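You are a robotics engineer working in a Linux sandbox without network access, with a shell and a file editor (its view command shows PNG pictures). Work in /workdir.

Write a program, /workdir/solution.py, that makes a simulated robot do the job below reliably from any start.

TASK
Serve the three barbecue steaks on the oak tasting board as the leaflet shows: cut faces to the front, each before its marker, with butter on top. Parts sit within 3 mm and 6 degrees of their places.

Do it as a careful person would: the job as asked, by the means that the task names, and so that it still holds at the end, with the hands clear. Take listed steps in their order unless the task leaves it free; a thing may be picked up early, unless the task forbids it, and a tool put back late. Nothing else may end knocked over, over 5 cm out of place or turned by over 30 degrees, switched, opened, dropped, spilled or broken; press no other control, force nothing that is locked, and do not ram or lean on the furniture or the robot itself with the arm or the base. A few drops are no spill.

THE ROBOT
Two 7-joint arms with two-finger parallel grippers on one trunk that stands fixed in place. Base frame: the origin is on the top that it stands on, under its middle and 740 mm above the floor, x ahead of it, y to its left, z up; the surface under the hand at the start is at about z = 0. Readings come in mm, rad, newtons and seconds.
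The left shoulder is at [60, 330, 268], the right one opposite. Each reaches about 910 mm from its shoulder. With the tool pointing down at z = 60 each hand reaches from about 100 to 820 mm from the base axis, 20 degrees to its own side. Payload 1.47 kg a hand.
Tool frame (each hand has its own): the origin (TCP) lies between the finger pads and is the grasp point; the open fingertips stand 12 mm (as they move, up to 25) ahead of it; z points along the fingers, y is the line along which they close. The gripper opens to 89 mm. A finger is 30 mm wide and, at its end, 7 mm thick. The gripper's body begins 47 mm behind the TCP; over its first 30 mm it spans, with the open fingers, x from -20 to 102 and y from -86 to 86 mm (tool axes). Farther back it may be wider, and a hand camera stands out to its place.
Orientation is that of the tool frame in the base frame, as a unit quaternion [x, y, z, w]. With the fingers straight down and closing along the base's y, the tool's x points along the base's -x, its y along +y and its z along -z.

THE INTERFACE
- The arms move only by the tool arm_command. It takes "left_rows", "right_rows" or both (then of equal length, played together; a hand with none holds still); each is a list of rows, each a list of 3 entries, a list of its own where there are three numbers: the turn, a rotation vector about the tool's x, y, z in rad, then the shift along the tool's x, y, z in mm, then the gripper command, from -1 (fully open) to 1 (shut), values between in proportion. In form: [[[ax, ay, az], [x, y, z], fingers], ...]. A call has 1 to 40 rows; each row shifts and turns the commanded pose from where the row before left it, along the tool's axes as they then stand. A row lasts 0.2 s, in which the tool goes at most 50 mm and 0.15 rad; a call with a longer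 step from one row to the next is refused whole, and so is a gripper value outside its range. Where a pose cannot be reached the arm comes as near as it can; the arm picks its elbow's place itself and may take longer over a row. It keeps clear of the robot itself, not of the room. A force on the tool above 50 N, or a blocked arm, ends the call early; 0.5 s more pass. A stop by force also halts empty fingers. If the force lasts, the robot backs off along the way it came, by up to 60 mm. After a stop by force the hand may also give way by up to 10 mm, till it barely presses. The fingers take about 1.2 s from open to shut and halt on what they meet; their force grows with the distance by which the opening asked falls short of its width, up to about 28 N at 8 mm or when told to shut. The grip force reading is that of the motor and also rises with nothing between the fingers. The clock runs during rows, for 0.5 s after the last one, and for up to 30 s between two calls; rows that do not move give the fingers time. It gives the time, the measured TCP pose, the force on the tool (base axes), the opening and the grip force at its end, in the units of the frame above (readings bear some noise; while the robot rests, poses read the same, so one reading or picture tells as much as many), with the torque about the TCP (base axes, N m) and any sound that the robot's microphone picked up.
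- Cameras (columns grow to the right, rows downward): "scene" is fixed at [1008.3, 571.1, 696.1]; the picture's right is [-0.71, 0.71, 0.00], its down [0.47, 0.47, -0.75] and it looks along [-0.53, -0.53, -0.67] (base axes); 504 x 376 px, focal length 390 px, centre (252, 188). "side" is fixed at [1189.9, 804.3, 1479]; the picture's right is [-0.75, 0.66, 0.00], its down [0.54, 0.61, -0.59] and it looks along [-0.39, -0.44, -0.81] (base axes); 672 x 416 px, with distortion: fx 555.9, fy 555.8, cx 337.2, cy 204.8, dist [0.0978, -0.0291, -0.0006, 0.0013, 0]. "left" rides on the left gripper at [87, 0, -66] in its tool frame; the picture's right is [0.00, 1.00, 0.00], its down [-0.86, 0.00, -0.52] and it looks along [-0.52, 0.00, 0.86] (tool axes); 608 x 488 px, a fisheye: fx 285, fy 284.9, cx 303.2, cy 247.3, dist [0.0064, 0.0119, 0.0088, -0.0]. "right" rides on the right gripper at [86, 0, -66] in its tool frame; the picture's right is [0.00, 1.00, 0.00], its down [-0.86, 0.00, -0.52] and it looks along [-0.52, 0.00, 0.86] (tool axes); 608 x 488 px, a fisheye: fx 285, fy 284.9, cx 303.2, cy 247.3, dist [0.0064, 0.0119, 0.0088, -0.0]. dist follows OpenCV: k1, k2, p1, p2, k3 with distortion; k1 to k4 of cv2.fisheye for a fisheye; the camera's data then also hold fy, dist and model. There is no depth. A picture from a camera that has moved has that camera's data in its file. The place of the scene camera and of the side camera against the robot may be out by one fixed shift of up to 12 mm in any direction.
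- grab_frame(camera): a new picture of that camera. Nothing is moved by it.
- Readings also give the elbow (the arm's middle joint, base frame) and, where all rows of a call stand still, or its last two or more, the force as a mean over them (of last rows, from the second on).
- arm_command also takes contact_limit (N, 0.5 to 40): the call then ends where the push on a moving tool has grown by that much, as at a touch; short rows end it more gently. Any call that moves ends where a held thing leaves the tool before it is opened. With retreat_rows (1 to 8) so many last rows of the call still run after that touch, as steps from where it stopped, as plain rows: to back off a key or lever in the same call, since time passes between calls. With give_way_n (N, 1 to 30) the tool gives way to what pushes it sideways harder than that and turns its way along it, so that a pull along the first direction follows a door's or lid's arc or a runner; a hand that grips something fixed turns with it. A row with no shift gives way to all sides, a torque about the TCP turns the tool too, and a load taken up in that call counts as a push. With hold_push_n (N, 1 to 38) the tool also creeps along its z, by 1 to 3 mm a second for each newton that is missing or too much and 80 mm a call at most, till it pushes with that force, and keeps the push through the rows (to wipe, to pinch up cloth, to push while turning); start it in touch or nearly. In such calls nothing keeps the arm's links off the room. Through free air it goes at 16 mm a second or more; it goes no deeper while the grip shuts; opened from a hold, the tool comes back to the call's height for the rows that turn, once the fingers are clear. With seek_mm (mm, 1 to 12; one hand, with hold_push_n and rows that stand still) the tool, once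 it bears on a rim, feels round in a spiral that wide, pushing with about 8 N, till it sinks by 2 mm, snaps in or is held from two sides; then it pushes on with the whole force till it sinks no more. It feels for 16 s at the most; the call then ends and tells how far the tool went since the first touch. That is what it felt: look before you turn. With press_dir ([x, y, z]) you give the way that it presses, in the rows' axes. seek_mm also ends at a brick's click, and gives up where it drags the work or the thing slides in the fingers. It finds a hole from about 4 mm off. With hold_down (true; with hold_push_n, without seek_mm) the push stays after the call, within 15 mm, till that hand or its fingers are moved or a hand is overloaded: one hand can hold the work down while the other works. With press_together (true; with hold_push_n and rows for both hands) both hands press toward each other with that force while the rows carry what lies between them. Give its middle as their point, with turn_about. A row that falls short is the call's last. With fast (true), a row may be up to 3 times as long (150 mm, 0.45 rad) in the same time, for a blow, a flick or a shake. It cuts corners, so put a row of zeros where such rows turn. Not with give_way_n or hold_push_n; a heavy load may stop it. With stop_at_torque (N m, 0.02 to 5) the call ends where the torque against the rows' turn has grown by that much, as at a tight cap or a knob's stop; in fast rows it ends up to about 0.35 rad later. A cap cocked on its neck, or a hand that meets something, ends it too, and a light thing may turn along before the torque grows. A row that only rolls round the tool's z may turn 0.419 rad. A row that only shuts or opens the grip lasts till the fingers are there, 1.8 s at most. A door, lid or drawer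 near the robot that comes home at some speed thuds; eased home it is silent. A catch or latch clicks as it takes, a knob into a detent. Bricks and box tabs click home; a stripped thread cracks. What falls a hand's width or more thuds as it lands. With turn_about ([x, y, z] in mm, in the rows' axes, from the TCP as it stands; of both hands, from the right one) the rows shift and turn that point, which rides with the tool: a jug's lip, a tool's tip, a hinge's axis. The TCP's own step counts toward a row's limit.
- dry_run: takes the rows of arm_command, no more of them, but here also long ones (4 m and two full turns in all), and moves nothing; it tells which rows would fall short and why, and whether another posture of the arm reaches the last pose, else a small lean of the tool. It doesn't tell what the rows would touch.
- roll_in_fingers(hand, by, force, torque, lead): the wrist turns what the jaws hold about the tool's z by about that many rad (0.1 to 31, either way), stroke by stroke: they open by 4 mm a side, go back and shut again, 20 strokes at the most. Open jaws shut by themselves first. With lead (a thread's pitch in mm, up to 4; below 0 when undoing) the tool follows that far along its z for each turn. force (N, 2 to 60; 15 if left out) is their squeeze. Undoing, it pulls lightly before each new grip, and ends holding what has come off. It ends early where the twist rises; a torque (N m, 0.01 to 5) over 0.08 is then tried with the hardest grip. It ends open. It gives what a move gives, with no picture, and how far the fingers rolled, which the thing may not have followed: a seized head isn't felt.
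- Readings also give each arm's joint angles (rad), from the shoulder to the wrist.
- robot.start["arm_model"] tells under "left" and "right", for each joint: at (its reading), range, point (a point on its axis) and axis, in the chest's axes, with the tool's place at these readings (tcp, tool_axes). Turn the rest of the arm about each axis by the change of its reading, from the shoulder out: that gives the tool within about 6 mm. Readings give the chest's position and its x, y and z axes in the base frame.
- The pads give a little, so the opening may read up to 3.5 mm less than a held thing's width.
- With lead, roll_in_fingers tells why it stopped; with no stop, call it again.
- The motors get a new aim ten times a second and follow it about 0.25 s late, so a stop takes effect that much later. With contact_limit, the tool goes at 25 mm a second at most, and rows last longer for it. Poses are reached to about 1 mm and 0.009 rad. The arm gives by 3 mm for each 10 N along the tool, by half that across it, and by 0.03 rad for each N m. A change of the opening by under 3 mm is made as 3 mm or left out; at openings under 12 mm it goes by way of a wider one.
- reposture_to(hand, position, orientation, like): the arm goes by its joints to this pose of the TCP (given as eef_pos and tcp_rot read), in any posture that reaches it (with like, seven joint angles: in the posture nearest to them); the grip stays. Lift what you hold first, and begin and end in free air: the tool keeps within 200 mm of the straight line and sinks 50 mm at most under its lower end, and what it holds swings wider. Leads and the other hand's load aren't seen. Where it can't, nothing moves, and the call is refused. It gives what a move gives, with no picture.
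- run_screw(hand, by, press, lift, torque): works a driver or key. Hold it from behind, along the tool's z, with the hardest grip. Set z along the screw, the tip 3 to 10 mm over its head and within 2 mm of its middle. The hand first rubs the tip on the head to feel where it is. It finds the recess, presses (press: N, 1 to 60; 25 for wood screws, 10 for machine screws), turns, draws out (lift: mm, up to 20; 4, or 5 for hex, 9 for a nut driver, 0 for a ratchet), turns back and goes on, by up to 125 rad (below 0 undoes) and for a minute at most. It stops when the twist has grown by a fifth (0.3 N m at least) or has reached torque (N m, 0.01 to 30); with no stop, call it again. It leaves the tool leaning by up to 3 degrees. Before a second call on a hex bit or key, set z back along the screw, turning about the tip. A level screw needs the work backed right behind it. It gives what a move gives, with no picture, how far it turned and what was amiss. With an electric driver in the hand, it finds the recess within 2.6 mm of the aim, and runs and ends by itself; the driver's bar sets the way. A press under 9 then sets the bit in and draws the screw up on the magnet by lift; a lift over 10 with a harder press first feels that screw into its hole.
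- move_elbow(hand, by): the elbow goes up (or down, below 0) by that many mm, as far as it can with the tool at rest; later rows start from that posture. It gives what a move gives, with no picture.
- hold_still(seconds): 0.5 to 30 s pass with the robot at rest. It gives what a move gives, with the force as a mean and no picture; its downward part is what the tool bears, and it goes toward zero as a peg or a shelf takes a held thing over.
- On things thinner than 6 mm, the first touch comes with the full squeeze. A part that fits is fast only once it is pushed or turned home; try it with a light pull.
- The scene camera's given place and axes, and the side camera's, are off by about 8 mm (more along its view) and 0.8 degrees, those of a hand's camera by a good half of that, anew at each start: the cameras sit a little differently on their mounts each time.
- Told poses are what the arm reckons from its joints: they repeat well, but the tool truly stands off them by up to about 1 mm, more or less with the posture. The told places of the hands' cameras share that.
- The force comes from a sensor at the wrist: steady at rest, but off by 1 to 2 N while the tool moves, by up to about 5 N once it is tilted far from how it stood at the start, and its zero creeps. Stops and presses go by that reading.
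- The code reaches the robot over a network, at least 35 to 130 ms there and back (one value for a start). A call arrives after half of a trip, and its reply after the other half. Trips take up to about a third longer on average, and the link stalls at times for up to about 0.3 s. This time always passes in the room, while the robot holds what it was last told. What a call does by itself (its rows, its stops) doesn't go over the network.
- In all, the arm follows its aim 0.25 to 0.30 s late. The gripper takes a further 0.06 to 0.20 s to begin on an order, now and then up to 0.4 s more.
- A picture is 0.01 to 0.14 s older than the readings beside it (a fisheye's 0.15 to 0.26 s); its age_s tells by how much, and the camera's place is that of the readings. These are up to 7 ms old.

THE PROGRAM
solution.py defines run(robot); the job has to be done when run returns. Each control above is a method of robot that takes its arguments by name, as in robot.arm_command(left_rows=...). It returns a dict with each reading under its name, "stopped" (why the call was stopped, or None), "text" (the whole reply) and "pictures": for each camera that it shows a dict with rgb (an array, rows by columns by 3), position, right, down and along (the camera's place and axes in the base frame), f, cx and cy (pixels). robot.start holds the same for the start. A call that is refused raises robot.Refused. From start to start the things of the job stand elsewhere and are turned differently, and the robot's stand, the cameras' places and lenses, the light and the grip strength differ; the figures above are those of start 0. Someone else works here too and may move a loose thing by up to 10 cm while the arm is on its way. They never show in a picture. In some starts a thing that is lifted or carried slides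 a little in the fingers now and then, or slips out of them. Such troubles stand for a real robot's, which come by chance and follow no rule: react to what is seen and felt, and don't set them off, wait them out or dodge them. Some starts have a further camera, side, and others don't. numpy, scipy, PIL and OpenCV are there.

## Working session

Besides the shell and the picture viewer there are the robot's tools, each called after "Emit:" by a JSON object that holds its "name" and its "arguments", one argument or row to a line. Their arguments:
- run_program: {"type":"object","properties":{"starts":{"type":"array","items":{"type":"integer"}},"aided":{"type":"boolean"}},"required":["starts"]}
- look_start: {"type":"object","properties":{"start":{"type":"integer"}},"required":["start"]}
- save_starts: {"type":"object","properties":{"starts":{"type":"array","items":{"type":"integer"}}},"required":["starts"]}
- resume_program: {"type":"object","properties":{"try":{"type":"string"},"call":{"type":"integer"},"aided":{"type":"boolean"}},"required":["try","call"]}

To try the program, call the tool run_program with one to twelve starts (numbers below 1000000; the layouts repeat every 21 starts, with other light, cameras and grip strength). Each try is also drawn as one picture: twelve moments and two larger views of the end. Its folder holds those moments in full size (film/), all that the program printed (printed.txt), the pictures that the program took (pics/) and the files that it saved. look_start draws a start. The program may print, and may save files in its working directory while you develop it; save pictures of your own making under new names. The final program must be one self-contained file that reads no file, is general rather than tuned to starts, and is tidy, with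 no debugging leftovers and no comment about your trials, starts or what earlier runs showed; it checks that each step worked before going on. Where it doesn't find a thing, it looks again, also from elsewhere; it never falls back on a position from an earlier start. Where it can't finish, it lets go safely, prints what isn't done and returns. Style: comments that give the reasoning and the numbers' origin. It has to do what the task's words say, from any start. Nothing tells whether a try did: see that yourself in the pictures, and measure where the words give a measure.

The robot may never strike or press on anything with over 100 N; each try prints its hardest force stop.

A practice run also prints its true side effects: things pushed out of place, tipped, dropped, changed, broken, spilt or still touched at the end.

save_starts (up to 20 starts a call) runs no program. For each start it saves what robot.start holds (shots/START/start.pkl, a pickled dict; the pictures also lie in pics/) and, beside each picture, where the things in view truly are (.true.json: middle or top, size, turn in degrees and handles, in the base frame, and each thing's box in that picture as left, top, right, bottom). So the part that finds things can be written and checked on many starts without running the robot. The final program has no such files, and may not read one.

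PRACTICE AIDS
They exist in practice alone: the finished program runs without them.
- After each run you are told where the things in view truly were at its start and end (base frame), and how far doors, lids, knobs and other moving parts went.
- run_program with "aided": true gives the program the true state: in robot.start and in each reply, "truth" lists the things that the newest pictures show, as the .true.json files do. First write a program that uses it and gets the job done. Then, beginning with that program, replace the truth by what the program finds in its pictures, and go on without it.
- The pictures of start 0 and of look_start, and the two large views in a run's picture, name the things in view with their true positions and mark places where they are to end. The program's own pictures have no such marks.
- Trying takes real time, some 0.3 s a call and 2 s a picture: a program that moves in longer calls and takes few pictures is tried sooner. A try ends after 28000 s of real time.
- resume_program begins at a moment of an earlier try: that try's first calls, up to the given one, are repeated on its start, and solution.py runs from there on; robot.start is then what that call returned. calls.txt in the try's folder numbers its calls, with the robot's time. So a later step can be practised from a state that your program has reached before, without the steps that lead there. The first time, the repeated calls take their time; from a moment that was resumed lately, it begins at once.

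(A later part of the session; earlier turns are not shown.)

```bash
cd /workdir && cat src/c_vision.py
```

```text
# ---------------------------------------------------------------- pictures

COARSE = 3  # pictures are searched at a third of their resolution


class View:
    """A picture from a hand's fisheye camera, with the tool's pose at that moment."""

    def __init__(self, picture, arm):
        self.rgb = np.asarray(picture["rgb"], np.uint8)
        self.size = np.array(self.rgb.shape[1::-1])
        self.focal = np.array([picture["f"], picture.get("fy", picture["f"])])
        self.centre = np.array([picture["cx"], picture["cy"]])
        self.dist = picture["dist"]
        self.arm, self.tool = arm, arm.pose
        self.hand = Thing("hand", hand_shape(round(arm.opening), seen=True), arm.pose)
        self.coarse = cv2.blur(self.rgb, (COARSE, COARSE))[1::COARSE, 1::COARSE]

    @property
    def eye(self):
        return self.tool @ self.arm.mount

    def bend(self, angle):
        square, (k1, k2, k3, k4) = angle * angle, self.dist
        return 1 + square * (k1 + square * (k2 + square * (k3 + square * k4)))

    def pixels(self, local):
        off_axis = np.hypot(local[..., 0], local[..., 1]) + 1e-9
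        angle = np.arctan2(off_axis, local[..., 2])
        return local[..., :2] * (angle * self.bend(angle) / off_axis)[..., None] * self.focal + self.centre

    def project(self, points):
        return self.pixels(moved(inv(self.eye), points))

    def inside(self, pixels):
        """Which pixels lie within the lens's circle and above the gripper's body, which fills the lowest rows."""
        return ((pixels > 5) & (pixels < self.size - [6, 68])).all(-1) & (norm(pixels - self.centre, axis=-1) < 1.05 * self.focal[0])

    def cell(self, pixels):
        """The index of the coarse cell for each pixel."""
        column, row = np.moveaxis((np.clip(pixels, 0, self.size - 3) + 0.5).astype(int) // COARSE, -1, 0)
        return row * self.coarse.shape[1] + column

    def balance(self, things):
        """Finds the picture's colour cast as the commonest misfit of the large surfaces."""
        points = np.mgrid[150:710:12, -700:700:12, 0:1].reshape(3, -1).T
        points = points[self.inside(self.project(points))]
        _, _, colours = first_hits(self.eye[:3, 3], points, [self.hand] + things)
        large = np.isin(colours, [COLOUR[name] for name in ("table", "oak", "pine", "tray")])
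        misfit = tone(self.coarse.reshape(-1, 3)[self.cell(self.project(points[large]))]) - TYPICAL[colours[large]]
        scaled = misfit / [0.3, 0.04, 0.04]
        near = np.exp(-0.5 * cdist(scaled[::8], scaled, "sqeuclidean"))
        # The table is grey and everything else here is warmer, so bluer misfits get the benefit of doubt.
        best = (near.sum(1) * np.exp(3 * (misfit[::8, 2] - misfit[::8, 1]))).argmax()
        self.cast = near[best] @ misfit / near[best].sum()
        self.codes = self.encode(self.coarse).ravel()

    def encode(self, rgb):
        """Cells of balanced tone. Red is the first channel to overflow, which must not turn white into cyan."""
        tones = tone(rgb) - self.cast
        full = rgb[..., 0] > 248
        tones[full] = np.clip(tones[full], [-9, 0, -9], [9, 9, 0])
        return tone_cell(tones)

    def expect(self, things):
        """Sets, for each coarse cell, how far off the known things are and how well they explain it."""
        pixels = np.stack(np.meshgrid(*[np.arange(1, n, COARSE) for n in self.size]), -1).reshape(-1, 2)
        bent = norm((pixels - self.centre) / self.focal, axis=1) + 1e-9
        angle = bent / self.bend(bent / self.bend(bent))
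        local = np.c_[(pixels - self.centre) / self.focal * (np.sin(angle) / bent)[:, None], np.cos(angle)]
        self.depth, _, colours = first_hits(self.eye[:3, 3], moved(self.eye, local), [self.hand] + things)
        # The leaflet shows pictures of the very things that are looked for, and the cloth has their red.
        self.depth[~self.inside(pixels) | np.isin(colours, [COLOUR["paper"], COLOUR["cloth"]])] = 0
        self.background = np.logaddexp(LIKELY[colours, self.codes], LIKELY[COLOUR["unknown"], self.codes] - 1)


def first_hits(eye, points, things):
    """For the ray through each point: how far it goes, and the thing (by index) and colour that it meets."""
    rays = unit(points - eye)
    nearest, who, colour = np.full(len(rays), np.inf), np.full(len(rays), -1), np.full(len(rays), COLOUR["floor"])

    def passing(centre, radius, among):
        along = rays[among] @ (centre - eye)
        return among[(norm(centre - eye) ** 2 - along ** 2 < radius ** 2) & (along > -radius)]

    for index, thing in enumerate(things):
        near = passing(thing.centre, thing.shape.radius, np.arange(len(rays)))
        for solid in thing.shape.solids if len(near) else ():
            close = passing(moved(thing.pose, solid.middle), solid.radius, near)
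            if len(close):
                distance = solid.entry((eye - thing.pose[:3, 3]) @ thing.pose[:3, :3], rays[close] @ thing.pose[:3, :3])
                first = distance < nearest[close]
                nearest[close[first]], who[close[first]], colour[close[first]] = distance[first], index, solid.colour
    return nearest, who, colour


def paint(shape, poses, views):
    """For each pose: how much better than the background the shape explains its pixels, and their number."""
    merit, area = np.zeros((2, len(poses)))
    for view in views:
        local = inv(view.eye) @ poses
        turns = local[:, :3, :3].transpose(0, 2, 1)
        points = shape.skin @ turns + local[:, None, :3, 3]
        facing = -np.sum(points * (shape.normals @ turns), axis=2)
        pose, point = np.nonzero(facing > 0)
        distance, cells = norm(points[pose, point], axis=1), view.cell(view.pixels(points[pose, point]))
        size = facing[pose, point] / distance ** 3 * (distance < view.depth[cells] + 8) * (shape.spacing * view.focal[0]) ** 2
        odds = np.clip(LIKELY[shape.colours[point], view.codes[cells]] - view.background[cells], -3, 3)
        merit += np.bincount(pose, size * odds, len(poses))
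        area += np.bincount(pose, size, len(poses))
    return merit, area


class Edges:
    """Points about 3 pixels apart on the edges that a thing should show in a view."""

    def __init__(self, thing, view, others):
        self.view, eye, shape = view, view.eye[:3, 3], thing.shape
        local_eye = moved(inv(thing.pose), eye)
        if shape.rims:
            # Of a board, only the edges of its top face: those at its foot are blurred by shadows.
            loops = [oblong(*np.ptp(shape.corners, axis=0)[:2], BOARD_TOP)] + [rim[::-1] for rim in shape.rims]
            lines = np.vstack([np.stack([loop, np.roll(loop, -1, 0)], 1) for loop in loops])
            pieces = [(lines, np.cross(lines[:, 1] - lines[:, 0], Z), True)]
        else:
            pieces = [(*solid.creases(local_eye, thing.pose[2, :3]), True) for solid in shape.bulk]
            for solid in shape.bulk:
                lines = solid.outline(local_eye)
                pieces.append((lines, lines[:, 0] - solid.middle, False))
        lines, outward = (np.vstack([piece[k] for piece in pieces]) for k in (0, 1))
        crease = np.repeat([piece[2] for piece in pieces], [len(piece[0]) for piece in pieces])
        across = np.cross(lines[:, 1] - lines[:, 0], lines[:, 0] - local_eye)
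        lengths = norm(across, axis=1) / norm(lines.mean(1) - local_eye, axis=1) ** 2 * view.focal[0]
        ends = np.cumsum(np.r_[0, lengths])
        stations = np.arange(1.5, ends[-1], max(3, ends[-1] / 500))
        line = np.searchsorted(ends, stations) - 1
        share = ((stations - ends[line]) / lengths[line])[:, None]
        points = moved(thing.pose, lines[line, 0] * (1 - share) + lines[line, 1] * share)
        normals = unit(across * np.sign((across * outward).sum(1))[:, None])[line] @ thing.pose[:3, :3].T
        pixels = view.project(points)
        steps = view.project(points + normals) - pixels
        scale = norm(steps, axis=1)  # pixels for each mm
        scene = [thing, view.hand] + [other for other in others if other is not thing]
        margin = normals * (1.5 / scale)[:, None]
        depth, who, colour = first_hits(eye, np.vstack([points - margin, points + margin]), scene)
        (owner, behind), (inner, outer) = np.split(who, 2), np.split(colour, 2)
        foremost = np.minimum(*np.split(depth, 2)) > norm(points - eye, axis=1) - 6 - 8 / scale
        keep = view.inside(pixels) & (owner == 0) & (behind != 1) & foremost & ((inner != outer) | crease[line])
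        self.points, self.normals, self.pixels, self.scale = points[keep], normals[keep], pixels[keep], scale[keep]
        self.directions, self.inner, self.outer = unit(steps[keep]), inner[keep], outer[keep]
        self.hidden = np.sum(view.inside(pixels) & (owner > 1))

    def search(self, reach):
        """Looks across each edge for the picture's own; sets where it is (mm outward) and how clear."""
        offsets = np.arange(-reach - 4, reach + 4.1, 0.5)
        along = self.directions[:, None, ::-1] * [1, -1]
        line = self.pixels[:, None] + offsets[:, None] * self.directions[:, None]
        profile = np.mean([cv2.remap(self.view.rgb, np.float32(line + side * along), None, cv2.INTER_CUBIC)
                           for side in (-1, 0, 1)], axis=0)
        slope = gaussian_filter1d(profile, 1.2, axis=1, order=1) * 2
        # A wall is darker than the top beside it; any other edge has the thing's colour on its inner side.
        crease = (self.inner == self.outer)[:, None]
        strength = np.where(crease, -slope.sum(2) / 1.73, norm(slope, axis=2))
        codes = self.view.encode(profile)
        own = np.tanh((LIKELY[self.inner[:, None], codes] - LIKELY[self.outer[:, None], codes]) / 3)
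        own = gaussian_filter1d(own, 1.5, axis=1)
        fitting = np.where(crease, 1, np.clip(0.4 + np.roll(own, 5, 1) - np.roll(own, -5, 1), 0.05, 1))
        peak = (strength >= np.roll(strength, 1, 1)) & (strength > np.roll(strength, -1, 1)) & (abs(offsets) <= reach)
        merit = peak * np.sqrt(np.maximum(strength, 0)) * fitting * np.exp(-0.5 * (offsets / reach) ** 2)
        best, rows = merit[:, 1:-1].argmax(1) + 1, np.arange(len(merit))
        a, b, c = (strength[rows, best + k] for k in (-1, 0, 1))
        self.found = (offsets[best] + 0.25 * np.clip((a - c) / np.minimum(a - 2 * b + c, -1e-6), -2, 2)) / self.scale
        self.weight = np.clip((b * peak[rows, best] - 3) / 10, 0, 1) * fitting[rows, best]


def fit(thing, views, others, slack, reaches=(6, 4, 2.5, 2), frame=None):
    """Moves a thing till its edges lie on those in the views; gives the share of them that do.

    slack is how far its pose may be out, along (mm) and about (degrees) the axes of frame.
    """
    frame = shift(*thing.centre) if frame is None else frame
    start, change = thing.pose, np.zeros(6)
    stiffness = np.diag(1 / np.r_[slack[:3], np.radians(slack[3:])] ** 2)
    share = 0
    for reach in reaches:
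        edges = [Edges(thing, view, others) for view in views]
        hidden, edges = sum(e.hidden for e in edges), [e for e in edges if len(e.points)]
        if not edges:
            return 0
        for e in edges:
            e.search(reach)
        points, normals, scale, found, weight = (np.concatenate([getattr(e, name) for e in edges])
                                                 for name in ("points", "normals", "scale", "found", "weight"))
        normals = normals @ frame[:3, :3]
        arms = moved(inv(frame), points) - change[:3]
        slopes = np.c_[normals, np.cross(arms, normals)] * scale[:, None]
        step = np.zeros(6)
        for width in (reach, reach / 2, reach / 4, reach / 4):
            miss = found * scale - slopes @ step
            trust = weight / (1 + (miss / width) ** 2)
            step = np.linalg.solve(slopes.T * trust @ slopes + stiffness,
                                   slopes.T * trust @ (found * scale) - stiffness @ change)
        change = np.r_[change[:3] + step[:3], turn_of(turn(step[3:]) @ turn(change[3:]))]
        thing.pose = frame @ shift(*change[:3]) @ turn(change[3:]) @ inv(frame) @ start
        share = np.sum(weight * np.exp(-miss ** 2)) / (len(miss) + hidden / 3 + 10)  # a glimpse proves little
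    return share


def calibrate(arm, views, board, others):
    """Finds how a hand's camera sits from views of the board at several turns of the wrist."""
    seen = []
    for view in views:
        copy = Thing("board", board.shape, board.pose)
        share = fit(copy, [view], others, (8, 8, 6, 1, 1, 1), (12, 9, 6, 4, 3, 2, 2))
        seen.append((view.tool, inv(view.eye) @ copy.pose, share))

    def misses(x):
        mount, pose = MOUNT @ shift(*x[:3]) @ turn(x[3:6]), board.pose @ shift(*x[6:9]) @ turn(x[9:])
        errors = [inv(pose) @ tool @ mount @ relative for tool, relative, _ in seen]
        # The joints place the tool within 0.4 mm; the board lies flat on the top, which is at z = 0.
        return np.concatenate([np.r_[e[:3, 3] / [0.4, 0.4, 0.4], turn_of(e) / 0.004] for e in errors]
                              + [[pose[2, 3] / 0.5], pose[2, :2] / 0.004, x[:3] / 10, x[3:6] / 0.02])

    result = least_squares(misses, np.zeros(12), x_scale="jac")
    x = result.x
    arm.mount = MOUNT @ shift(*x[:3]) @ turn(x[3:6])
    board.pose = board.pose @ shift(*x[6:9]) @ turn(x[9:])
    return min(share for _, _, share in seen) > 0.4 and abs(result.fun).max() < 6
```

```bash
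cd /workdir && cat src/d_arm.py
```

```text
# ---------------------------------------------------------------- the arms

OPEN = 89.0
# The camera on its stalk as the robot's description gives it; the survey finds how it really sits.
MOUNT = shift(86.6, 0, -66) @ about(Y, -31.2) @ about(Z, 90)
# The upper arm is about 47 mm thick round these points (along it, toward the other arm): it bulges at the shoulder.
UPPER_ARM = np.array([(along, share * min(72, 115 - 0.39 * along)) for along in range(0, 291, 14) for share in (0, 0.5, 1)])


class Arm:
    """One arm with its gripper and camera."""

    def __init__(self, robot, side):
        self.robot, self.side = robot, side
        self.sign = 1 if side == "left" else -1
        self.model = {key: np.array(value, float) for key, value in robot.start["arm_model"][side].items()}
        self.chest = shift(*robot.start["chest position"])
        self.chest[:3, :3] = np.transpose(robot.start["chest axes"])
        self.shoulder = moved(self.chest, self.model["point"][0])
        self.home = shift(430, 470 * self.sign, 310) @ turn(Z * (self.bearing([430, 470 * self.sign]) + pi)) @ DOWN
        self.mount = MOUNT
        self.asked = OPEN
        self.load, self.held = None, None  # the part in the fingers and its pose in the tool's frame
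        self.fence = np.array([[0, 0, 1e4]])  # points near the shoulder that the upper arm has to keep off
        self.shunned = []  # poses of the tool at which a grip went wrong
        self.solved = {}
        self.note(robot.start)
        self.aim, self.readings = self.pose, 1

    def note(self, reply):
        self.pose = shift(*reply[self.side + "_eef_pos"])
        self.pose[:3, :3] = Rotation.from_quat(reply[self.side + "_tcp_rot"]).as_matrix()
        self.joints = np.array(reply[self.side + "_joint angles"])
        self.force = np.array(reply[self.side + "_wrist_force"])  # dev
        self.opening = reply[self.side + "_opening"]
        self.squeeze = reply[self.side + "_finger_force"]  # dev
        self.stopped = reply["stopped"]
        if self.load:
            self.load.pose = self.pose @ self.held

    def track(self, reply):
        """Rows add to the commanded pose, which is not told; it is estimated as a running mean of the readings,
        because the joints stick a few tenths of a mm off it at random."""
        self.note(reply)
        self.readings = 1 if self.stopped or gap(self.aim, self.pose)[0] > 3 else min(self.readings + 1, 5)
        self.aim = between(self.aim, self.pose, 1 / self.readings)

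    def bearing(self, place):
        return atan2(place[1] - self.shoulder[1], place[0] - self.shoulder[0])

    def chain(self, joints):
        """The tool's pose, and a point and direction of each joint's axis."""
        frame, points, axes = self.chest, [], []
        for angle, point, axis in zip(joints - self.model["at"], self.model["point"], self.model["axis"]):
            points.append(moved(frame, point))
            axes.append(frame[:3, :3] @ axis)
            link = turn(axis * angle)
            link[:3, 3] = point - link[:3, :3] @ point
            frame = frame @ link
        tool = shift(*self.model["tcp"])
        tool[:3, :3] = self.model["tool_axes"].T
        return frame @ tool, np.array(points), np.array(axes)

    def posture(self, pose):
        """Joint angles for a pose, or None where it is out of reach."""
        key = tuple(np.round(np.r_[pose[:3, 3] / 6, pose[:3, 2] * 50]))
        if key not in self.solved:
            self.solved[key] = self.reach_for(pose[:3, 3], pose[:3, 2])
        if self.solved[key] is None:
            return None
        joints, tool = self.solved[key]
        roll = atan2(pose[:3, 0] @ tool[:3, 1], pose[:3, 0] @ tool[:3, 0])
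        way = np.sign(self.model["axis"][6] @ self.model["tool_axes"][2])
        return np.r_[joints[:6], wrapped(roll * way)]

    def reach_for(self, place, direction):
        """Damped least squares on the joints that set the tool's place and direction. The elbow is kept high, and
        turned a little inward as the arm stretches, which lifts the upper arm's bulge off the leaflet's corner."""
        free = [0, 1, 3, 4, 5]
        joints = np.array([-self.sign * self.bearing(place), 0, 0, 2, 0, 1.2, 0])
        for _ in range(30):
            joints[2] = -0.5 * max(joints[1], 0)
            tool, points, axes = self.chain(joints)
            miss = np.r_[place - tool[:3, 3], 200 * (direction - tool[:3, 2])]
            if norm(miss) < 1:
                low, high = self.model["range"].T
                # The arm is straight with its wrist 649 mm from the shoulder; the wrist flips where joint 6 is zero.
                easy = norm(points[4] - self.shoulder) < 638 and joints[5] > 0.25
                return (joints, tool) if easy and np.all((joints > low + 0.15) & (joints < high - 0.15)) else None
            slope = np.c_[np.cross(axes, tool[:3, 3] - points), 200 * np.cross(axes, tool[:3, 2])]
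            slope[1] -= 0.5 * slope[2] * (joints[1] > 0)
            step = np.linalg.solve(slope[free] @ slope[free].T + 100 * np.eye(5), slope[free] @ miss)
            joints[free] += step * min(1, 0.5 / norm(step))
        return None

    def elbow_room(self, joints):
        """How far the upper arm stays from the fence."""
        _, points, axes = self.chain(joints)
        inward = -axes[1] * np.sign(axes[1, 1]) * self.sign
        return cdist(points[0] + UPPER_ARM @ [unit(points[2] - points[0]), inward], self.fence).min() - 47

    def reaches(self, pose, back=0.9):
        """Whether a pose is in easy reach. The last joint ends at 3.05 rad, the other arm needs its room, and the
        upper arm may lean only so many rad toward the wall behind the robot."""
        joints = self.posture(pose)
        return (joints is not None and abs(joints[6]) < 2.75 and self.sign * pose[1, 3] > -290 and joints[1] > -back
                and (joints[1] < 0.3 or self.elbow_room(joints) > 3))

    def drift(self, joints, poses):
        """The joint angles at the end of a way, as the robot finds them: by the least change at each step."""
        for pose in poses:
            for _ in range(2):
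                tool, points, axes = self.chain(joints)
                slope = np.c_[np.cross(axes, tool[:3, 3] - points), 1000 * axes]
                miss = np.r_[pose[:3, 3] - tool[:3, 3], 1000 * turn_of(pose @ inv(tool))]
                joints = joints + slope @ np.linalg.solve(slope.T @ slope + 100 * np.eye(6), miss)
        return joints

    def line(self, start, end):
        """Poses about 10 mm apart from here to a pose, turning the way round that the last joint allows."""
        tilts = [swing(-Z, pose[:3, 2]) for pose in (start, end)]
        level = [turn(-tilt) @ pose @ DOWN for tilt, pose in zip(tilts, (start, end))]
        yaws = [atan2(pose[1, 0], pose[0, 0]) for pose in level]
        expected = self.sign * (self.posture(end)[6] - self.joints[6]) + self.bearing(end[:3, 3]) - self.bearing(start[:3, 3])
        spin = expected + wrapped(yaws[1] - yaws[0] - expected)
        way, tip = end[:3, 3] - start[:3, 3], tilts[1] - tilts[0]
        count = 2 + int(max(norm(way) / 10, np.hypot(spin, norm(tip)) / 0.08))
        return np.array([shift(*start[:3, 3] + s * way) @ turn(tilts[0] + s * tip) @ turn(Z * (yaws[0] + s * spin)) @ DOWN
                         for s in np.linspace(0, 1, count)])

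    @staticmethod
    def paced(way, pace):
        """The poses of the rows along a way, at so many mm and at most 8 degrees a row."""
        steps = np.array([gap(a, b) for a, b in zip(way, way[1:])])
        effort = np.cumsum(np.r_[0, (steps / [pace, 8]).max(1) + 1e-6])
        if effort[-1] < 0.005:
            return []
        # Fast moves speed up and slow down over two rows, so that nothing is jerked in the fingers.
        top = 3 if pace > 5 else 1
        count = ceil(effort[-1]) + top - 1
        speeds = np.minimum(np.minimum(np.arange(count) + 1, count - np.arange(count)), top)
        stations = np.interp(np.cumsum(speeds) / speeds.sum() * effort[-1], effort, np.arange(len(way))) - 1e-9
        return [between(way[int(s)], way[int(s) + 1], s % 1) for s in stations]

    def row(self, step):
        return [turn_of(step).tolist(), step[:3, 3].tolist(), float(1 - 2 * self.asked / OPEN)]

    def play(self, poses, **options):
        """Runs one row for each pose; False if the robot stopped on the way."""
        for first in range(0, len(poses), 40):
            part = poses[first:first + 40]
            rows = [self.row(inv(a) @ b) for a, b in zip([self.aim] + part, part)]
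            reply = self.robot.arm_command(**{self.side + "_rows": rows}, **options)
            self.aim = part[-1]
            self.track(reply)
            if self.stopped:
                return False
        return True

    def fly(self, poses):
        """Plays rows that lead through free air."""
        if not self.play(poses):
            raise Trouble(f"the {self.side} arm {self.stopped}")

    def glide(self, goal, pace):
        """A short straight move."""
        self.fly(self.paced([self.aim, goal], pace))

    def rise(self, height):
        """Lifts the tool, at first very gently."""
        self.fly([shift(z=z) @ self.aim for z in (1, 3, 7, *range(13, ceil(height), 10), height)])

    def feel(self, depth, force, step):
        """Goes down in rows of so many mm and stops at a touch; True if there was none."""
        count = max(1, ceil(abs(depth) / step))
        return self.play([shift(z=-depth * k / count) @ self.aim for k in range(1, count + 1)], contact_limit=force)

    def seek(self, radius):
        """Has the robot feel round for a hole under what it holds."""
        self.track(self.robot.arm_command(**{self.side + "_rows": [self.row(np.eye(4))] * 3}, hold_push_n=6,
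                                          seek_mm=radius, press_dir=(-self.pose[2, :3]).tolist()))
        self.aim, self.readings = self.pose, 1

    def trim(self, goal, point, within):
        """Nudges the tool till the readings put a point that rides on it over where it is at the goal."""
        for _ in range(4):
            miss = (moved(goal, point) - moved(self.pose, point)) * [1, 1, 0]
            if norm(miss) < within:
                break
            self.glide(shift(*0.75 * miss) @ self.aim, 5)

    def grip(self, width):
        self.asked = width
        self.play([self.aim] * 3)

    def picture(self):
        # A fisheye picture is up to 0.26 s old, so the arm has to have rested that long.
        self.note(self.robot.hold_still(seconds=0.5))
        return View(self.robot.grab_frame(camera=self.side)["pictures"][self.side], self)

    def reposture(self, pose, joints):
        self.note(self.robot.reposture_to(hand=self.side, position=pose[:3, 3].tolist(), like=joints.tolist(),
                                          orientation=Rotation.from_matrix(pose[:3, :3]).as_quat().tolist()))
        self.aim, self.readings = self.pose if self.stopped else pose, 1
        if self.stopped:
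            raise Trouble(f"the {self.side} arm {self.stopped}")

    def travel(self, up, across, down):
        """Plays three stretches of rows. The elbow wanders on the way, so it is set halfway across, if need be, to
        arrive in the planned posture; in small steps, because the tool sags while the joints turn."""
        half = len(across) // 2
        before, after = up + across[:half], across[half:] + down
        if after:
            planned, arrival = self.posture(after[-1]), self.drift(self.joints, before + after)
            tight = self.elbow_room(arrival) < 35 or abs(arrival[6]) > 2.7 or arrival[1] < -0.5 or arrival[5] < 0.3
            if abs(planned - arrival)[2] > (0.15 if tight else 0.55):
                middle = (before or [self.aim])[-1]
                self.fly(before)
                before, wanted = [], self.drift(planned, after[-2::-1] + [middle])
                for joints in np.linspace(self.joints, wanted, ceil(abs(wanted - self.joints)[2] / 0.3) + 1)[1:]:
                    self.reposture(middle, joints)
        self.fly(before + after)
```

```bash
cd /workdir && cat src/e_search.py
```

```text
# ---------------------------------------------------------------- finding things

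class Kind(Shape):
    """A sort of thing: its shape, the ways it may lie, and how many turns about its axis leave it the same."""

    def __init__(self, name, solids, attitudes=(), fold=1, rims=()):
        super().__init__(solids, rims)
        self.name, self.fold = name, fold
        self.attitudes = [np.eye(4)] + [about(axis, angle) for axis, angle in attitudes]

    def equivalents(self, pose):
        """The poses that look the same as this one."""
        count = self.fold or 24
        return np.array([pose @ about(Z, 360 * k / count) for k in range(count)])

    def off(self, pose, goal):
        """How far, in mm at its middle and in degrees, a thing of this kind is from a goal."""
        distance = norm(moved(pose, self.middle) - moved(goal, self.middle))
        if self.fold == ROUND:
            return distance, lean(inv(goal) @ pose)
        return distance, min(gap(pose, same)[1] for same in self.equivalents(goal))


ROUND = 0  # as a fold: the same at every turn
BOARD = Kind("board", board(), rims=RIMS)
LEAFLET = Kind("leaflet", leaflet())
TRAYS = [Kind("pine tray", pine_tray()), Kind("white tray", white_tray())]
DISH = Kind("dish", dish(), [], 2)
STEAKS = [Kind(f"{name} steak", steak(name), [(Y, 90), (Y, -90), (X, 180)]) for name in ("rare", "medium", "well")]
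BUTTER = Kind("butter", butter(), [(X, 40), (X, 90)], ROUND)
MARKERS = [Kind(f"{name} marker", marker(colour), [(X, 90)], 2)
           for name, colour in (("rare", "red"), ("medium", "pink"), ("well", "brown"))]
DIPS = [Kind(f"{name} dip", dip(cup, filling), [(X, 20), (X, 90)], ROUND) for name, cup, filling in
        (("barbecue", "green", "barbecue"), ("chili", "white", "chili"), ("horseradish", "orange", "cream"))]
BOTTLE = Kind("bottle", bottle(), [(X, 90), (Y, 90)], 2)
MILL = Kind("mill", mill(), [(X, 91)], ROUND)
BRUSH = Kind("brush", brush(), [(X, 87.5)], ROUND)
# Things of one shape are looked for together and then told apart by their colours.
FAMILIES = [[BOARD], [LEAFLET], TRAYS[:1], TRAYS[1:], [DISH], STEAKS, [BUTTER], [BOTTLE], [MILL], [BRUSH], DIPS, MARKERS]
LARGE, TALL = [BOARD, LEAFLET, *TRAYS], [BOTTLE, MILL, BRUSH]
EVERYWHERE = (180, -660), (760, 660)
RANDOM = np.random.default_rng(0)


def ground(places, things):
    """The height of the topmost known surface at each place."""
    sky = np.array([500, 0, 1e6])
    points = np.c_[places[:, :2], np.zeros(len(places))]
    return norm(points - sky, axis=1) - first_hits(sky, points, things)[0]


def best_views(views, place, count):
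    """The nearest views that show a place clear of the fingers."""
    def shows(view):
        return view.inside(view.project(place)) and first_hits(view.eye[:3, 3], place[None], [view.hand])[1][0] < 0

    return sorted(filter(shows, views), key=lambda view: norm(view.eye[:3, 3] - place))[:count]


def plan(views, points, colours):
    """How far the views agree that each point shows one of these colours, as log odds against the background."""
    total, count = np.zeros((2, len(points)))
    for view in views:
        cells = view.cell(view.project(points))
        seen = norm(points - view.eye[:3, 3], axis=1) < np.minimum(view.depth[cells] + 8, 650)
        total += seen * np.clip(LIKELY[np.c_[colours], view.codes[cells]].max(0) - view.background[cells], -3, 3)
        count += seen
    return (total - 2) / (count + 1)


def wide_area(views, colour, low, high, border):
    """The largest area of a colour, as a list with one slab; empty if it is no larger than a part."""
    grid = np.mgrid[0:900:6, -900:900:6, 0:1][..., 0].transpose(1, 2, 0) + max(high / 2, 0) * Z
    odds = plan(views, grid.reshape(-1, 3), [COLOUR[colour]]).reshape(grid.shape[:2])
    areas, _ = label(binary_opening(odds > 0.5, np.ones((3, 3))))
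    sizes = np.bincount(areas[areas > 0], minlength=1)
    if sizes.max() * 6 ** 2 < 90 ** 2:
        return []
    outline = cv2.convexHull(np.float32(grid[maximum_filter(areas == sizes.argmax(), 1 + border // 3), :2]))
    return [slab(colour, cv2.approxPolyDP(outline, 5, True)[:, 0], low, high)]


def seeds(kind, views, known, region):
    """Places at which the views agree on a patch of the kind's colours, the clearest first."""
    (low, high), step = region, 12 if kind in LARGE else 4
    grid = np.mgrid[low[0]:high[0]:step, low[1]:high[1]:step].transpose(1, 2, 0)
    places = grid.reshape(-1, 2)
    floor, found = ground(places, known), []
    size = np.sort(kind.high - kind.low)[1] / step
    # One level is just over what lies there, the other near the top of a thing that stands in a holder.
    for level in (np.maximum(floor, 0) + 6, np.clip(floor, 0, 12) + 0.8 * kind.high[2]):
        points = np.c_[places, level]
        odds = np.where(floor > -1, plan(views, points, np.unique(kind.colours)), -1).reshape(grid.shape[:2])
        patch = gaussian_filter(np.maximum(odds, -0.5), size / 6)
        patch -= 0.5 * np.maximum(gaussian_filter(odds, size), 0)  # wide areas of the colour are something else
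        peaks = np.flatnonzero((patch == maximum_filter(patch, ceil(size))) & (patch > -0.3))
        found += [(patch.flat[i], points[i]) for i in peaks]
    chosen = []
    for _, place in sorted(found, key=lambda item: -item[0]):
        if all(norm(place[:2] - other[:2]) > size * step / 2 for other in chosen):
            chosen.append(place)
    return chosen


def turns(vectors):
    poses = np.tile(np.eye(4), (len(vectors), 1, 1))
    poses[:, :3, :3] = Rotation.from_rotvec(vectors).as_matrix()
    return poses


def settle(kind, attitude, seed, views, known):
    """The pose near a seed that best explains the colours: random tries, drawn ever closer round the best."""
    corners, count = moved(attitude, kind.corners - kind.middle), 200
    spread = np.ptp(corners[:, :2], axis=0).max() / 4
    # The leaflet stands at the back, to be read from the front.
    yaws = RANDOM.normal(pi / 2, 0.2, (count, 1)) if kind is LEAFLET else RANDOM.uniform(-pi, pi, (count, 1))
    poses = turns(yaws * Z) @ attitude
    poses[:, :2, 3] = seed[:2] + RANDOM.normal(0, spread * 0.7, (count, 2))
    loose = kind not in LARGE
    floor = np.maximum(ground(poses[:, :3, 3], known), 0) * loose
    floor[::2] = np.minimum(floor[::2], 10)  # it may stand in a holder or pocket, not on it
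    poses[:, 2, 3] = floor - corners[:, 2].min()
    for scale in (1, 0.6, 0.35, 0.2, 0):
        merit = paint(kind, poses @ shift(*-kind.middle), views)[0]
        best = np.argsort(-merit)[:8]
        if not scale:
            return poses[best[0]] @ shift(*-kind.middle), merit[best[0]]
        poses = np.tile(poses[best], (12, 1, 1))
        jitter = RANDOM.normal(0, scale, (len(poses), 6)) * (np.arange(len(poses)) >= 8)[:, None]
        poses[:, :3, :3] = turns(jitter[:, 3:] * [0.04 * loose, 0.04 * loose, 0.3])[:, :3, :3] @ poses[:, :3, :3]
        poses[:, :3, 3] += jitter[:, :3] * [spread / 2, spread / 2, 3 * loose]


def spun(kind, pose, angle):
    """A pose turned about the thing's own axis."""
    return pose @ shift(*kind.middle) @ about(Z, angle) @ shift(*-kind.middle)


def odds(thing, views):
    """Mean log odds, over the pixels that a thing should cover, that it is there."""
    merit, area = paint(thing.shape, thing.pose[None], views)
    return merit[0] / (area[0] + 100)


def candidates(kind, count, views, known, region):
    """Fitted guesses for a kind, each with a mark for how well edges and colours agree, and its views."""
    large = kind in LARGE
    slack = (30, 30, 0.3, 0.1, 0.1, 8) if large else (5, 5, 4, 15, 15, 10)
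    for seed in seeds(kind, views, known, region)[:count + 3]:
        near = best_views(views, seed, 5)
        tries = sorted((settle(kind, attitude, seed, near, known) for attitude in kind.attitudes[:1] + kind.attitudes),
                       key=lambda item: -item[1])
        poses = [pose for pose, merit in tries[:3] if merit > 0.6 * tries[0][1] or large]
        if kind is LEAFLET:  # the white arms beside it make its colour a poor guide along its width
            poses = [pose @ shift(x) for pose in poses for x in (-80, 0, 80)]
        for pose in poses:
            rough = Thing(kind.name, kind, pose)
            fit(rough, near, known, slack, (32, 22, 14, 9, 6) if large else (7,))
            for angle in (0, 180) if kind.fold == 1 else (0,):
                thing = Thing(kind.name, kind, spun(kind, rough.pose, angle))
                share = fit(thing, near, known, slack, (5, 3, 2))
                # A tray's holder is small, so a tie goes to the usual way round, with the holder at the back.
                mark = share + 0.2 * odds(thing, near) + 0.03 * thing.pose[1, 0] * (kind in TRAYS)
                if share > (0.35 if large else 0.25) and mark > 0.55 and ground(thing.centre[None], known) > -1:
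                    yield mark, thing, near


def overlap(a, b):
    """Whether two guesses claim the same room."""
    return any(np.mean(q.outside(moved(p.pose, p.shape.skin)) < 1) > 0.25 for p, q in ((a, b), (b, a)))


def search(kinds, views, known, region=EVERYWHERE):
    """Looks for one thing of each kind in the list; gives those that it finds."""
    found = []
    for family in FAMILIES:
        wanted = [kind for kind in kinds if kind in family]
        if not wanted:
            continue
        for view in views:
            view.expect(known + found)
        guesses = [guess for kind in dict.fromkeys(wanted) for guess in candidates(kind, len(wanted), views, known + found, region)]
        best = []
        for _, thing, near in sorted(guesses, key=lambda guess: -guess[0]):
            if len(best) < len(wanted) and not any(overlap(thing, other) for other, _ in best):
                best.append((thing, near))
        namings = [[Thing(kind.name, kind, thing.pose) for kind, (thing, _) in zip(order, best)]
                   for order in itertools.permutations(wanted, len(best))]
        found += max(namings, key=lambda things: sum(odds(thing, near) for thing, (_, near) in zip(things, best)))
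    return found


def refit(thing, views, things, seats=(), reaches=(8, 5, 3, 2)):
    """Fits a part anew and gives the share of its edges that were found.

    A free fit is unsure of height and tilt, so the part is taken to rest flat on a level top, or in one of the
    seats (each a pose and its play in mm), wherever that explains the views about as well.
    """
    others = [other for other in things if other is not thing]
    kind, share = thing.shape, fit(thing, views, others, (3, 3, 2, 6, 6, 4), reaches)
    flat = shift(*thing.centre) @ turn(swing(thing.pose[:3, 2], Z)) @ shift(*-thing.centre) @ thing.pose
    levels = ground(np.vstack([thing.centre, moved(flat, kind.corners[kind.corners[:, 2] < 2] * 1.05)]), others)
    rests = []
    if lean(thing.pose) < 12 and levels.max() - 1 < levels[0] < 12 and abs(flat[2, 3] - levels[0]) < 6:
        rests.append((shift(z=levels[0] - flat[2, 3]) @ flat, 3))
    for seat, play in seats:
        distance, angle = kind.off(thing.pose, seat)
        if distance < 7 and angle < 12:
            rests.append((shift(z=seat[2, 3] - flat[2, 3]) @ flat if play > 1 else seat, play))
    for pose, play in rests:
        resting = Thing(kind.name, kind, pose)
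        agreed = fit(resting, views, others, (play, play, 0.05, 0.01, 0.01, 1.3 * play), reaches[1:])
        if agreed > 0.75 * share:
            thing.pose, share = resting.pose, agreed
    return share


def flecked(thing, height, views):
    """Whether the butter's face at this height shows dark flecks; None if no view has it clear and near."""
    face = moved(thing.pose, np.vstack([circle(diameter, height) for diameter in np.arange(1, 18, 1.5)]))
    normal, darkest = unit(face.mean(0) - thing.centre), []
    for view in best_views(views, face.mean(0), 4):
        eye = view.eye[:3, 3]
        clear = np.all(first_hits(eye, face, [view.hand, thing])[1] == 1)
        if clear and normal @ unit(eye - thing.centre) > 0.45 and norm(eye - thing.centre) < 230:
            # Shadows shade the face smoothly; only the flecks are darker than their near surroundings.
            red = view.rgb[..., 0]
            around = cv2.morphologyEx(red, cv2.MORPH_CLOSE, np.ones((5, 5), np.uint8))
            column, row = np.round(view.project(face)).astype(int).T
            darkest.append(np.percentile(red[row, column] / np.maximum(around[row, column], 1), 2))
    log("flecks", height=height, darkest=darkest)
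    return min(darkest) < 0.9 if darkest else None


def turn_flecks_up(thing, views):
    """The butter looks the same either way up but for its flecks; turns its pose over if they say so."""
    if flecked(thing, 12, views) is not True and (flecked(thing, 0, views) or flecked(thing, 12, views) is False):
        thing.pose = thing.pose @ shift(z=12) @ about(X, 180)
```

```bash
cd /workdir && cat src/f_plan.py
```

```text
# ---------------------------------------------------------------- planning

class Relief:
    """Heights of everything on the table, widened by 2, 8 and 16 mm for three grades of clearance."""

    CELL, LOW, HIGH = 2, np.array([100, -800]), np.array([800, 800])

    def __init__(self, things):
        grid = np.mgrid[self.LOW[0]:self.HIGH[0]:self.CELL, self.LOW[1]:self.HIGH[1]:self.CELL].transpose(1, 2, 0)
        heights = np.zeros(grid.shape[:2], np.float32)
        for thing in things:
            if thing.name != "table":
                low, high = np.sort(self.cells(moved(thing.pose, thing.shape.corners)), axis=0)[[0, -1]]
                window = np.s_[low[0]:high[0] + 1, low[1]:high[1] + 1]
                tops = ground(grid[window].reshape(-1, 2), [thing]).reshape(heights[window].shape)
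                heights[window] = np.maximum(heights[window], tops)
        self.heights = {radius: cv2.dilate(heights, cv2.getStructuringElement(cv2.MORPH_ELLIPSE, (radius + 1,) * 2))
                        for radius in (0, 2, 8, 16)}

    def cells(self, points):
        return ((np.clip(points[..., :2], self.LOW, self.HIGH - self.CELL) - self.LOW) / self.CELL + 0.5).astype(int)

    def under(self, points, radius):
        cells = self.cells(points)
        return self.heights[radius][cells[..., 0], cells[..., 1]]

    def room(self, poses, points, radius):
        """For each pose, how far the lowest of the points that ride on it is above the relief."""
        placed = np.float32(points) @ np.float32(poses[:, :3, :3].transpose(0, 2, 1)) + np.float32(poses[:, None, :3, 3])
        return (placed[..., 2] - self.under(placed, radius)).min(1)


@lru_cache(maxsize=None)
def hand_points(opening):
    """Points on the edges of the finger pads, and points on the rest of the hand."""
    def wire(solids, spacing):
        return np.vstack([np.linspace(a, b, ceil(norm(a - b) / spacing) + 1) for solid in solids for a, b in solid.edges])

    solids = gripper(opening)
    rest = np.vstack([wire(solids[4:-1], 14)] + [solid.skin(18) for solid in solids[4:]])
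    return np.unique(wire(solids[:4], 5), axis=0), rest[np.unique(rest // 6, axis=0, return_index=True)[1]]


class Grip:
    """A way to hold a part: between which faces (axis, width), where, and how far the fingertips go past that."""

    def __init__(self, axis, width, height, depth, shut=None, cost=0.0):
        self.axis, self.width, self.centre, self.depth, self.cost = axis, width, height * Z, depth, cost
        self.soft = shut is not None
        self.shut = shut if self.soft else max(width - 8, 0)
        self.wide = max(width + 10, 16)

    def holds(self, opening):
        """Whether an opening shows that the jaws have halted on the part."""
        return (self.shut + 0.6 if self.soft else self.width - 2.5) < opening < self.width + 2.5

    def tools(self, both_ways):
        """Tool poses in the part's frame, pitched and shifted in steps, each with a cost for being unusual."""
        base = about(Z, 90) if self.axis is X else np.eye(4)
        poses, costs = [], []
        for flip, pitch, side, less in itertools.product((0, 180)[:1 + both_ways], range(-120, 121, 15),
                                                         (0, -5, 5, -10, 10), (0, 2, 4)):
            poses.append(shift(*self.centre) @ base @ about(Z, flip) @ about(Y, pitch) @ DOWN
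                         @ shift(side, 0, self.depth - less - fingertip(self.width)))
            costs.append(self.cost + abs(side) / 10 + less / 4)
        return np.array(poses), np.array(costs)


# The fingertips stay above the pocket or the dish's rim when the part is seated. Steak and butter dent from
# 7 N on, so the jaws are asked for only a little less than their width, which squeezes them with about 5 N.
GRIPS = {DISH: [Grip(X, 58, 14, 5)], BUTTER: [Grip(X, 24, 6, 3.5, shut=21)],
         BOTTLE: [Grip(Y, 32, 84, 8)] + [Grip(X, 56, height, 8, cost=0.7) for height in (78, 50, 22)],
         MILL: [Grip(X, 38, 91, 8), Grip(X, 42, 12, 8, cost=0.5)], BRUSH: [Grip(X, 22, 118, 8)],
         **{kind: [Grip(X, 44, 20, 4.5, shut=41.4)] for kind in STEAKS},
         **{kind: [Grip(Y, 4, 53, 10), Grip(X, 46, 52, 2, cost=1)] for kind in MARKERS},
         **{kind: [Grip(X, 44, 23, 9)] for kind in DIPS}}


class Holds:
    """All ways to hold a part at any of some poses, with what they cost for leaning and for coming near things."""

    def __init__(self, kind, poses, others, lean_cost=0.5, alike=True):
        self.poses = np.array(poses)
        around = Relief(others)
        beside = Relief(others + [Thing(kind.name, kind, poses[0])]) if alike else around
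        self.rise = 50 if np.ptp(moved(poses[0], kind.corners)[:, 2]) < 70 else 80
        self.styles, tools, costs = [], [], []
        for grip in GRIPS[kind]:
            local, unusual = grip.tools(kind.fold == 1)
            self.styles += [(grip, tool) for tool in local]
            tools.append(self.poses @ local[:, None])
            tilt = np.degrees(np.arccos(np.clip(-tools[-1][..., 2, 2], -1, 1)))
            cost = np.where(tilt < 62, unusual[:, None] / 2 + lean_cost * (tilt / 20 + (tilt / 50) ** 2), np.inf)
            (pads, rest), (shut_pads, _) = hand_points(grip.wide), hand_points(grip.width)
            for relief, points, radius, need, price in (
                    (around, shut_pads, 2, 0.7, np.inf), (beside, pads, 2, 0.7, np.inf), (around, rest, 8, 5, np.inf),
                    (beside, rest, 0, 3, np.inf), (around, pads, 8, 0.7, 0.4), (around, rest, 16, 8, 0.6)):
                still = np.isfinite(cost)
                cost[still] += np.where(relief.room(tools[-1][still], points, radius) > need, 0, price)
            costs.append(cost)
        self.tools, self.costs, self.relief = np.vstack(tools), np.vstack(costs), around

    def best(self, arm, style):
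        """The cost and the part's pose for the handiest way in which an arm can use a style."""
        least, pose = np.inf, None
        for k in np.argsort(self.costs[style]):
            cost, tool = self.costs[style, k], self.tools[style, k]
            if cost >= least:
                break
            if arm.reaches(tool) and arm.reaches(shift(z=self.rise) @ tool):
                joints = arm.posture(tool)
                cost += 0.06 * joints[6] ** 2 + max(0, 1 - arm.elbow_room(joints) / 15)
                cost += sum(np.all(np.less(gap(tool, failed), (15, 25))) for failed in arm.shunned)
                if cost < least and self.forearm_clear(arm.chain(joints)[1]):
                    least, pose = cost, self.poses[k]
        return least, pose

    def forearm_clear(self, points):
        line = np.vstack([np.linspace(points[3], points[4], 12), points[5]])
        return self.relief.room(np.array([shift(x, y) for x in (-45, 45) for y in (-45, 45)]), line, 16).min() > 75


class Route:
    """One arm's cheapest way to take a part from one pose to another without changing its grip."""

    def __init__(self, thing, picks, places, arms, place=None):
        self.thing, self.place, self.cost = thing, place, np.inf
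        bounds = picks.costs.min(1) + places.costs.min(1)
        for style in np.argsort(bounds):
            if bounds[style] + 0.3 >= self.cost:
                break
            for arm in arms:
                cost, start = picks.best(arm, style)
                more, goal = places.best(arm, style) if start is not None else (np.inf, None)
                if goal is not None:
                    cost += more + norm(start[:3, 3] - arm.shoulder) / 1000
                    if cost < self.cost:
                        self.cost, self.arm, self.style, self.start, self.goal = cost, arm, style, start, goal
                        self.grip, self.tool = picks.styles[style]

    def plus(self, cost):
        self.cost += cost
        return self


def cheapest(routes):
    return min(routes, key=lambda route: route.cost)


def free_spots(kind, things, near):
    """Two level, empty places for a part, near a point; a tall part is kept a hand's width from all else."""
    spots = np.mgrid[330:680:25, -640:641:25].reshape(2, -1).T
    relief = Relief(things)

    def round_spots(radius):
        return spots[:, None] + np.vstack([circle(2 * r, 0)[:, :2] for r in np.linspace(5, radius, ceil(radius / 20))])

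    foot, space = round_spots(np.ptp(kind.corners, axis=0).max() / 2 + 15), round_spots(135 if kind.high[2] > 70 else 80)
    level = relief.under(foot, 0).min(1)
    free = (relief.under(foot, 8).max(1) < level + 1) & (relief.under(space, 16).max(1) < 12)
    free &= ground(round_spots(90).reshape(-1, 2), things[:1]).reshape(len(spots), -1).min(1) > -1
    # An arm has the most ways to hold a part about 480 mm from its shoulder.
    stretch = abs(np.hypot(spots[:, 0] - 60, abs(spots[:, 1]) - 330) - 480)
    chosen = []
    for k in np.argsort(norm(spots - near[:2], axis=1) + stretch):
        if free[k] and len(chosen) < 2 and all(norm(spots[k] - spot[:2]) > 100 for spot in chosen):
            chosen.append(np.r_[spots[k], level[k]])
    return chosen


def laid(kind, spot, attitude):
    """Poses at all headings for a part on a spot. One that will only fall into place there is let go 2 mm up."""
    corners = moved(attitude, kind.corners - kind.middle)
    height = 2 * (kind is BUTTER and lean(attitude) > 1) - corners[:, 2].min()
    flips = (0, 180) if lean(attitude) > 1 and kind.fold != 1 else (0,)
    return [shift(*spot + height * Z) @ about(Z, yaw) @ attitude @ about(Z, flip) @ shift(*-kind.middle)
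            for yaw in range(0, 360, 30) for flip in flips]


REGRIP = 1.5  # what setting a part down and taking it again costs, as much as leaning the hand by 15 degrees


def detour(thing, picks, others, arms, goals=None, target=None):
    """The cheapest first leg of a way over free spots: on to the goals, or just out of the way if there are none."""
    kind, routes = thing.shape, []
    spots = free_spots(kind, others + [thing], thing.centre)
    if goals:
        spots += [spot for spot in free_spots(kind, others, target[:3, 3]) if all(norm(spot - old) > 100 for old in spots)]

    def leg(start, end):
        return Route(thing, start, end, arms)

    for spot in spots:
        def at(attitude):
            return Holds(kind, laid(kind, spot, attitude), others, alike=False)

        def towards(onward):
            same = Holds(kind, kind.equivalents(onward.start), others) if onward.cost < np.inf else picks
            return leg(picks, same).plus(onward.cost + REGRIP)

        stands = kind not in (*MARKERS, BRUSH)
        # Butter is too low to be laid flat by a leaning hand, but it falls flat from 40 degrees.
        landings = [at(attitude) for attitude in kind.attitudes[:stands + (kind is BUTTER)]]
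        finish = leg(landings[0], goals).cost + REGRIP if goals and stands else 0
        routes += [leg(picks, landing).plus(finish + k / 2) for k, landing in enumerate(landings)]
        if (lean(thing.pose) > 60 or not stands) and len(kind.attitudes) > 1:
            lying = at(kind.attitudes[2 if kind in (BUTTER, *DIPS) else 1])
            if goals:
                onward = [leg(lying, goals)] + [leg(lying, landing).plus(finish + 0.5) for landing in landings]
                routes.append(towards(cheapest(onward)))
            else:
                routes.append(leg(picks, lying).plus(REGRIP))
    return cheapest(routes or [leg(picks, picks).plus(np.inf)])
```

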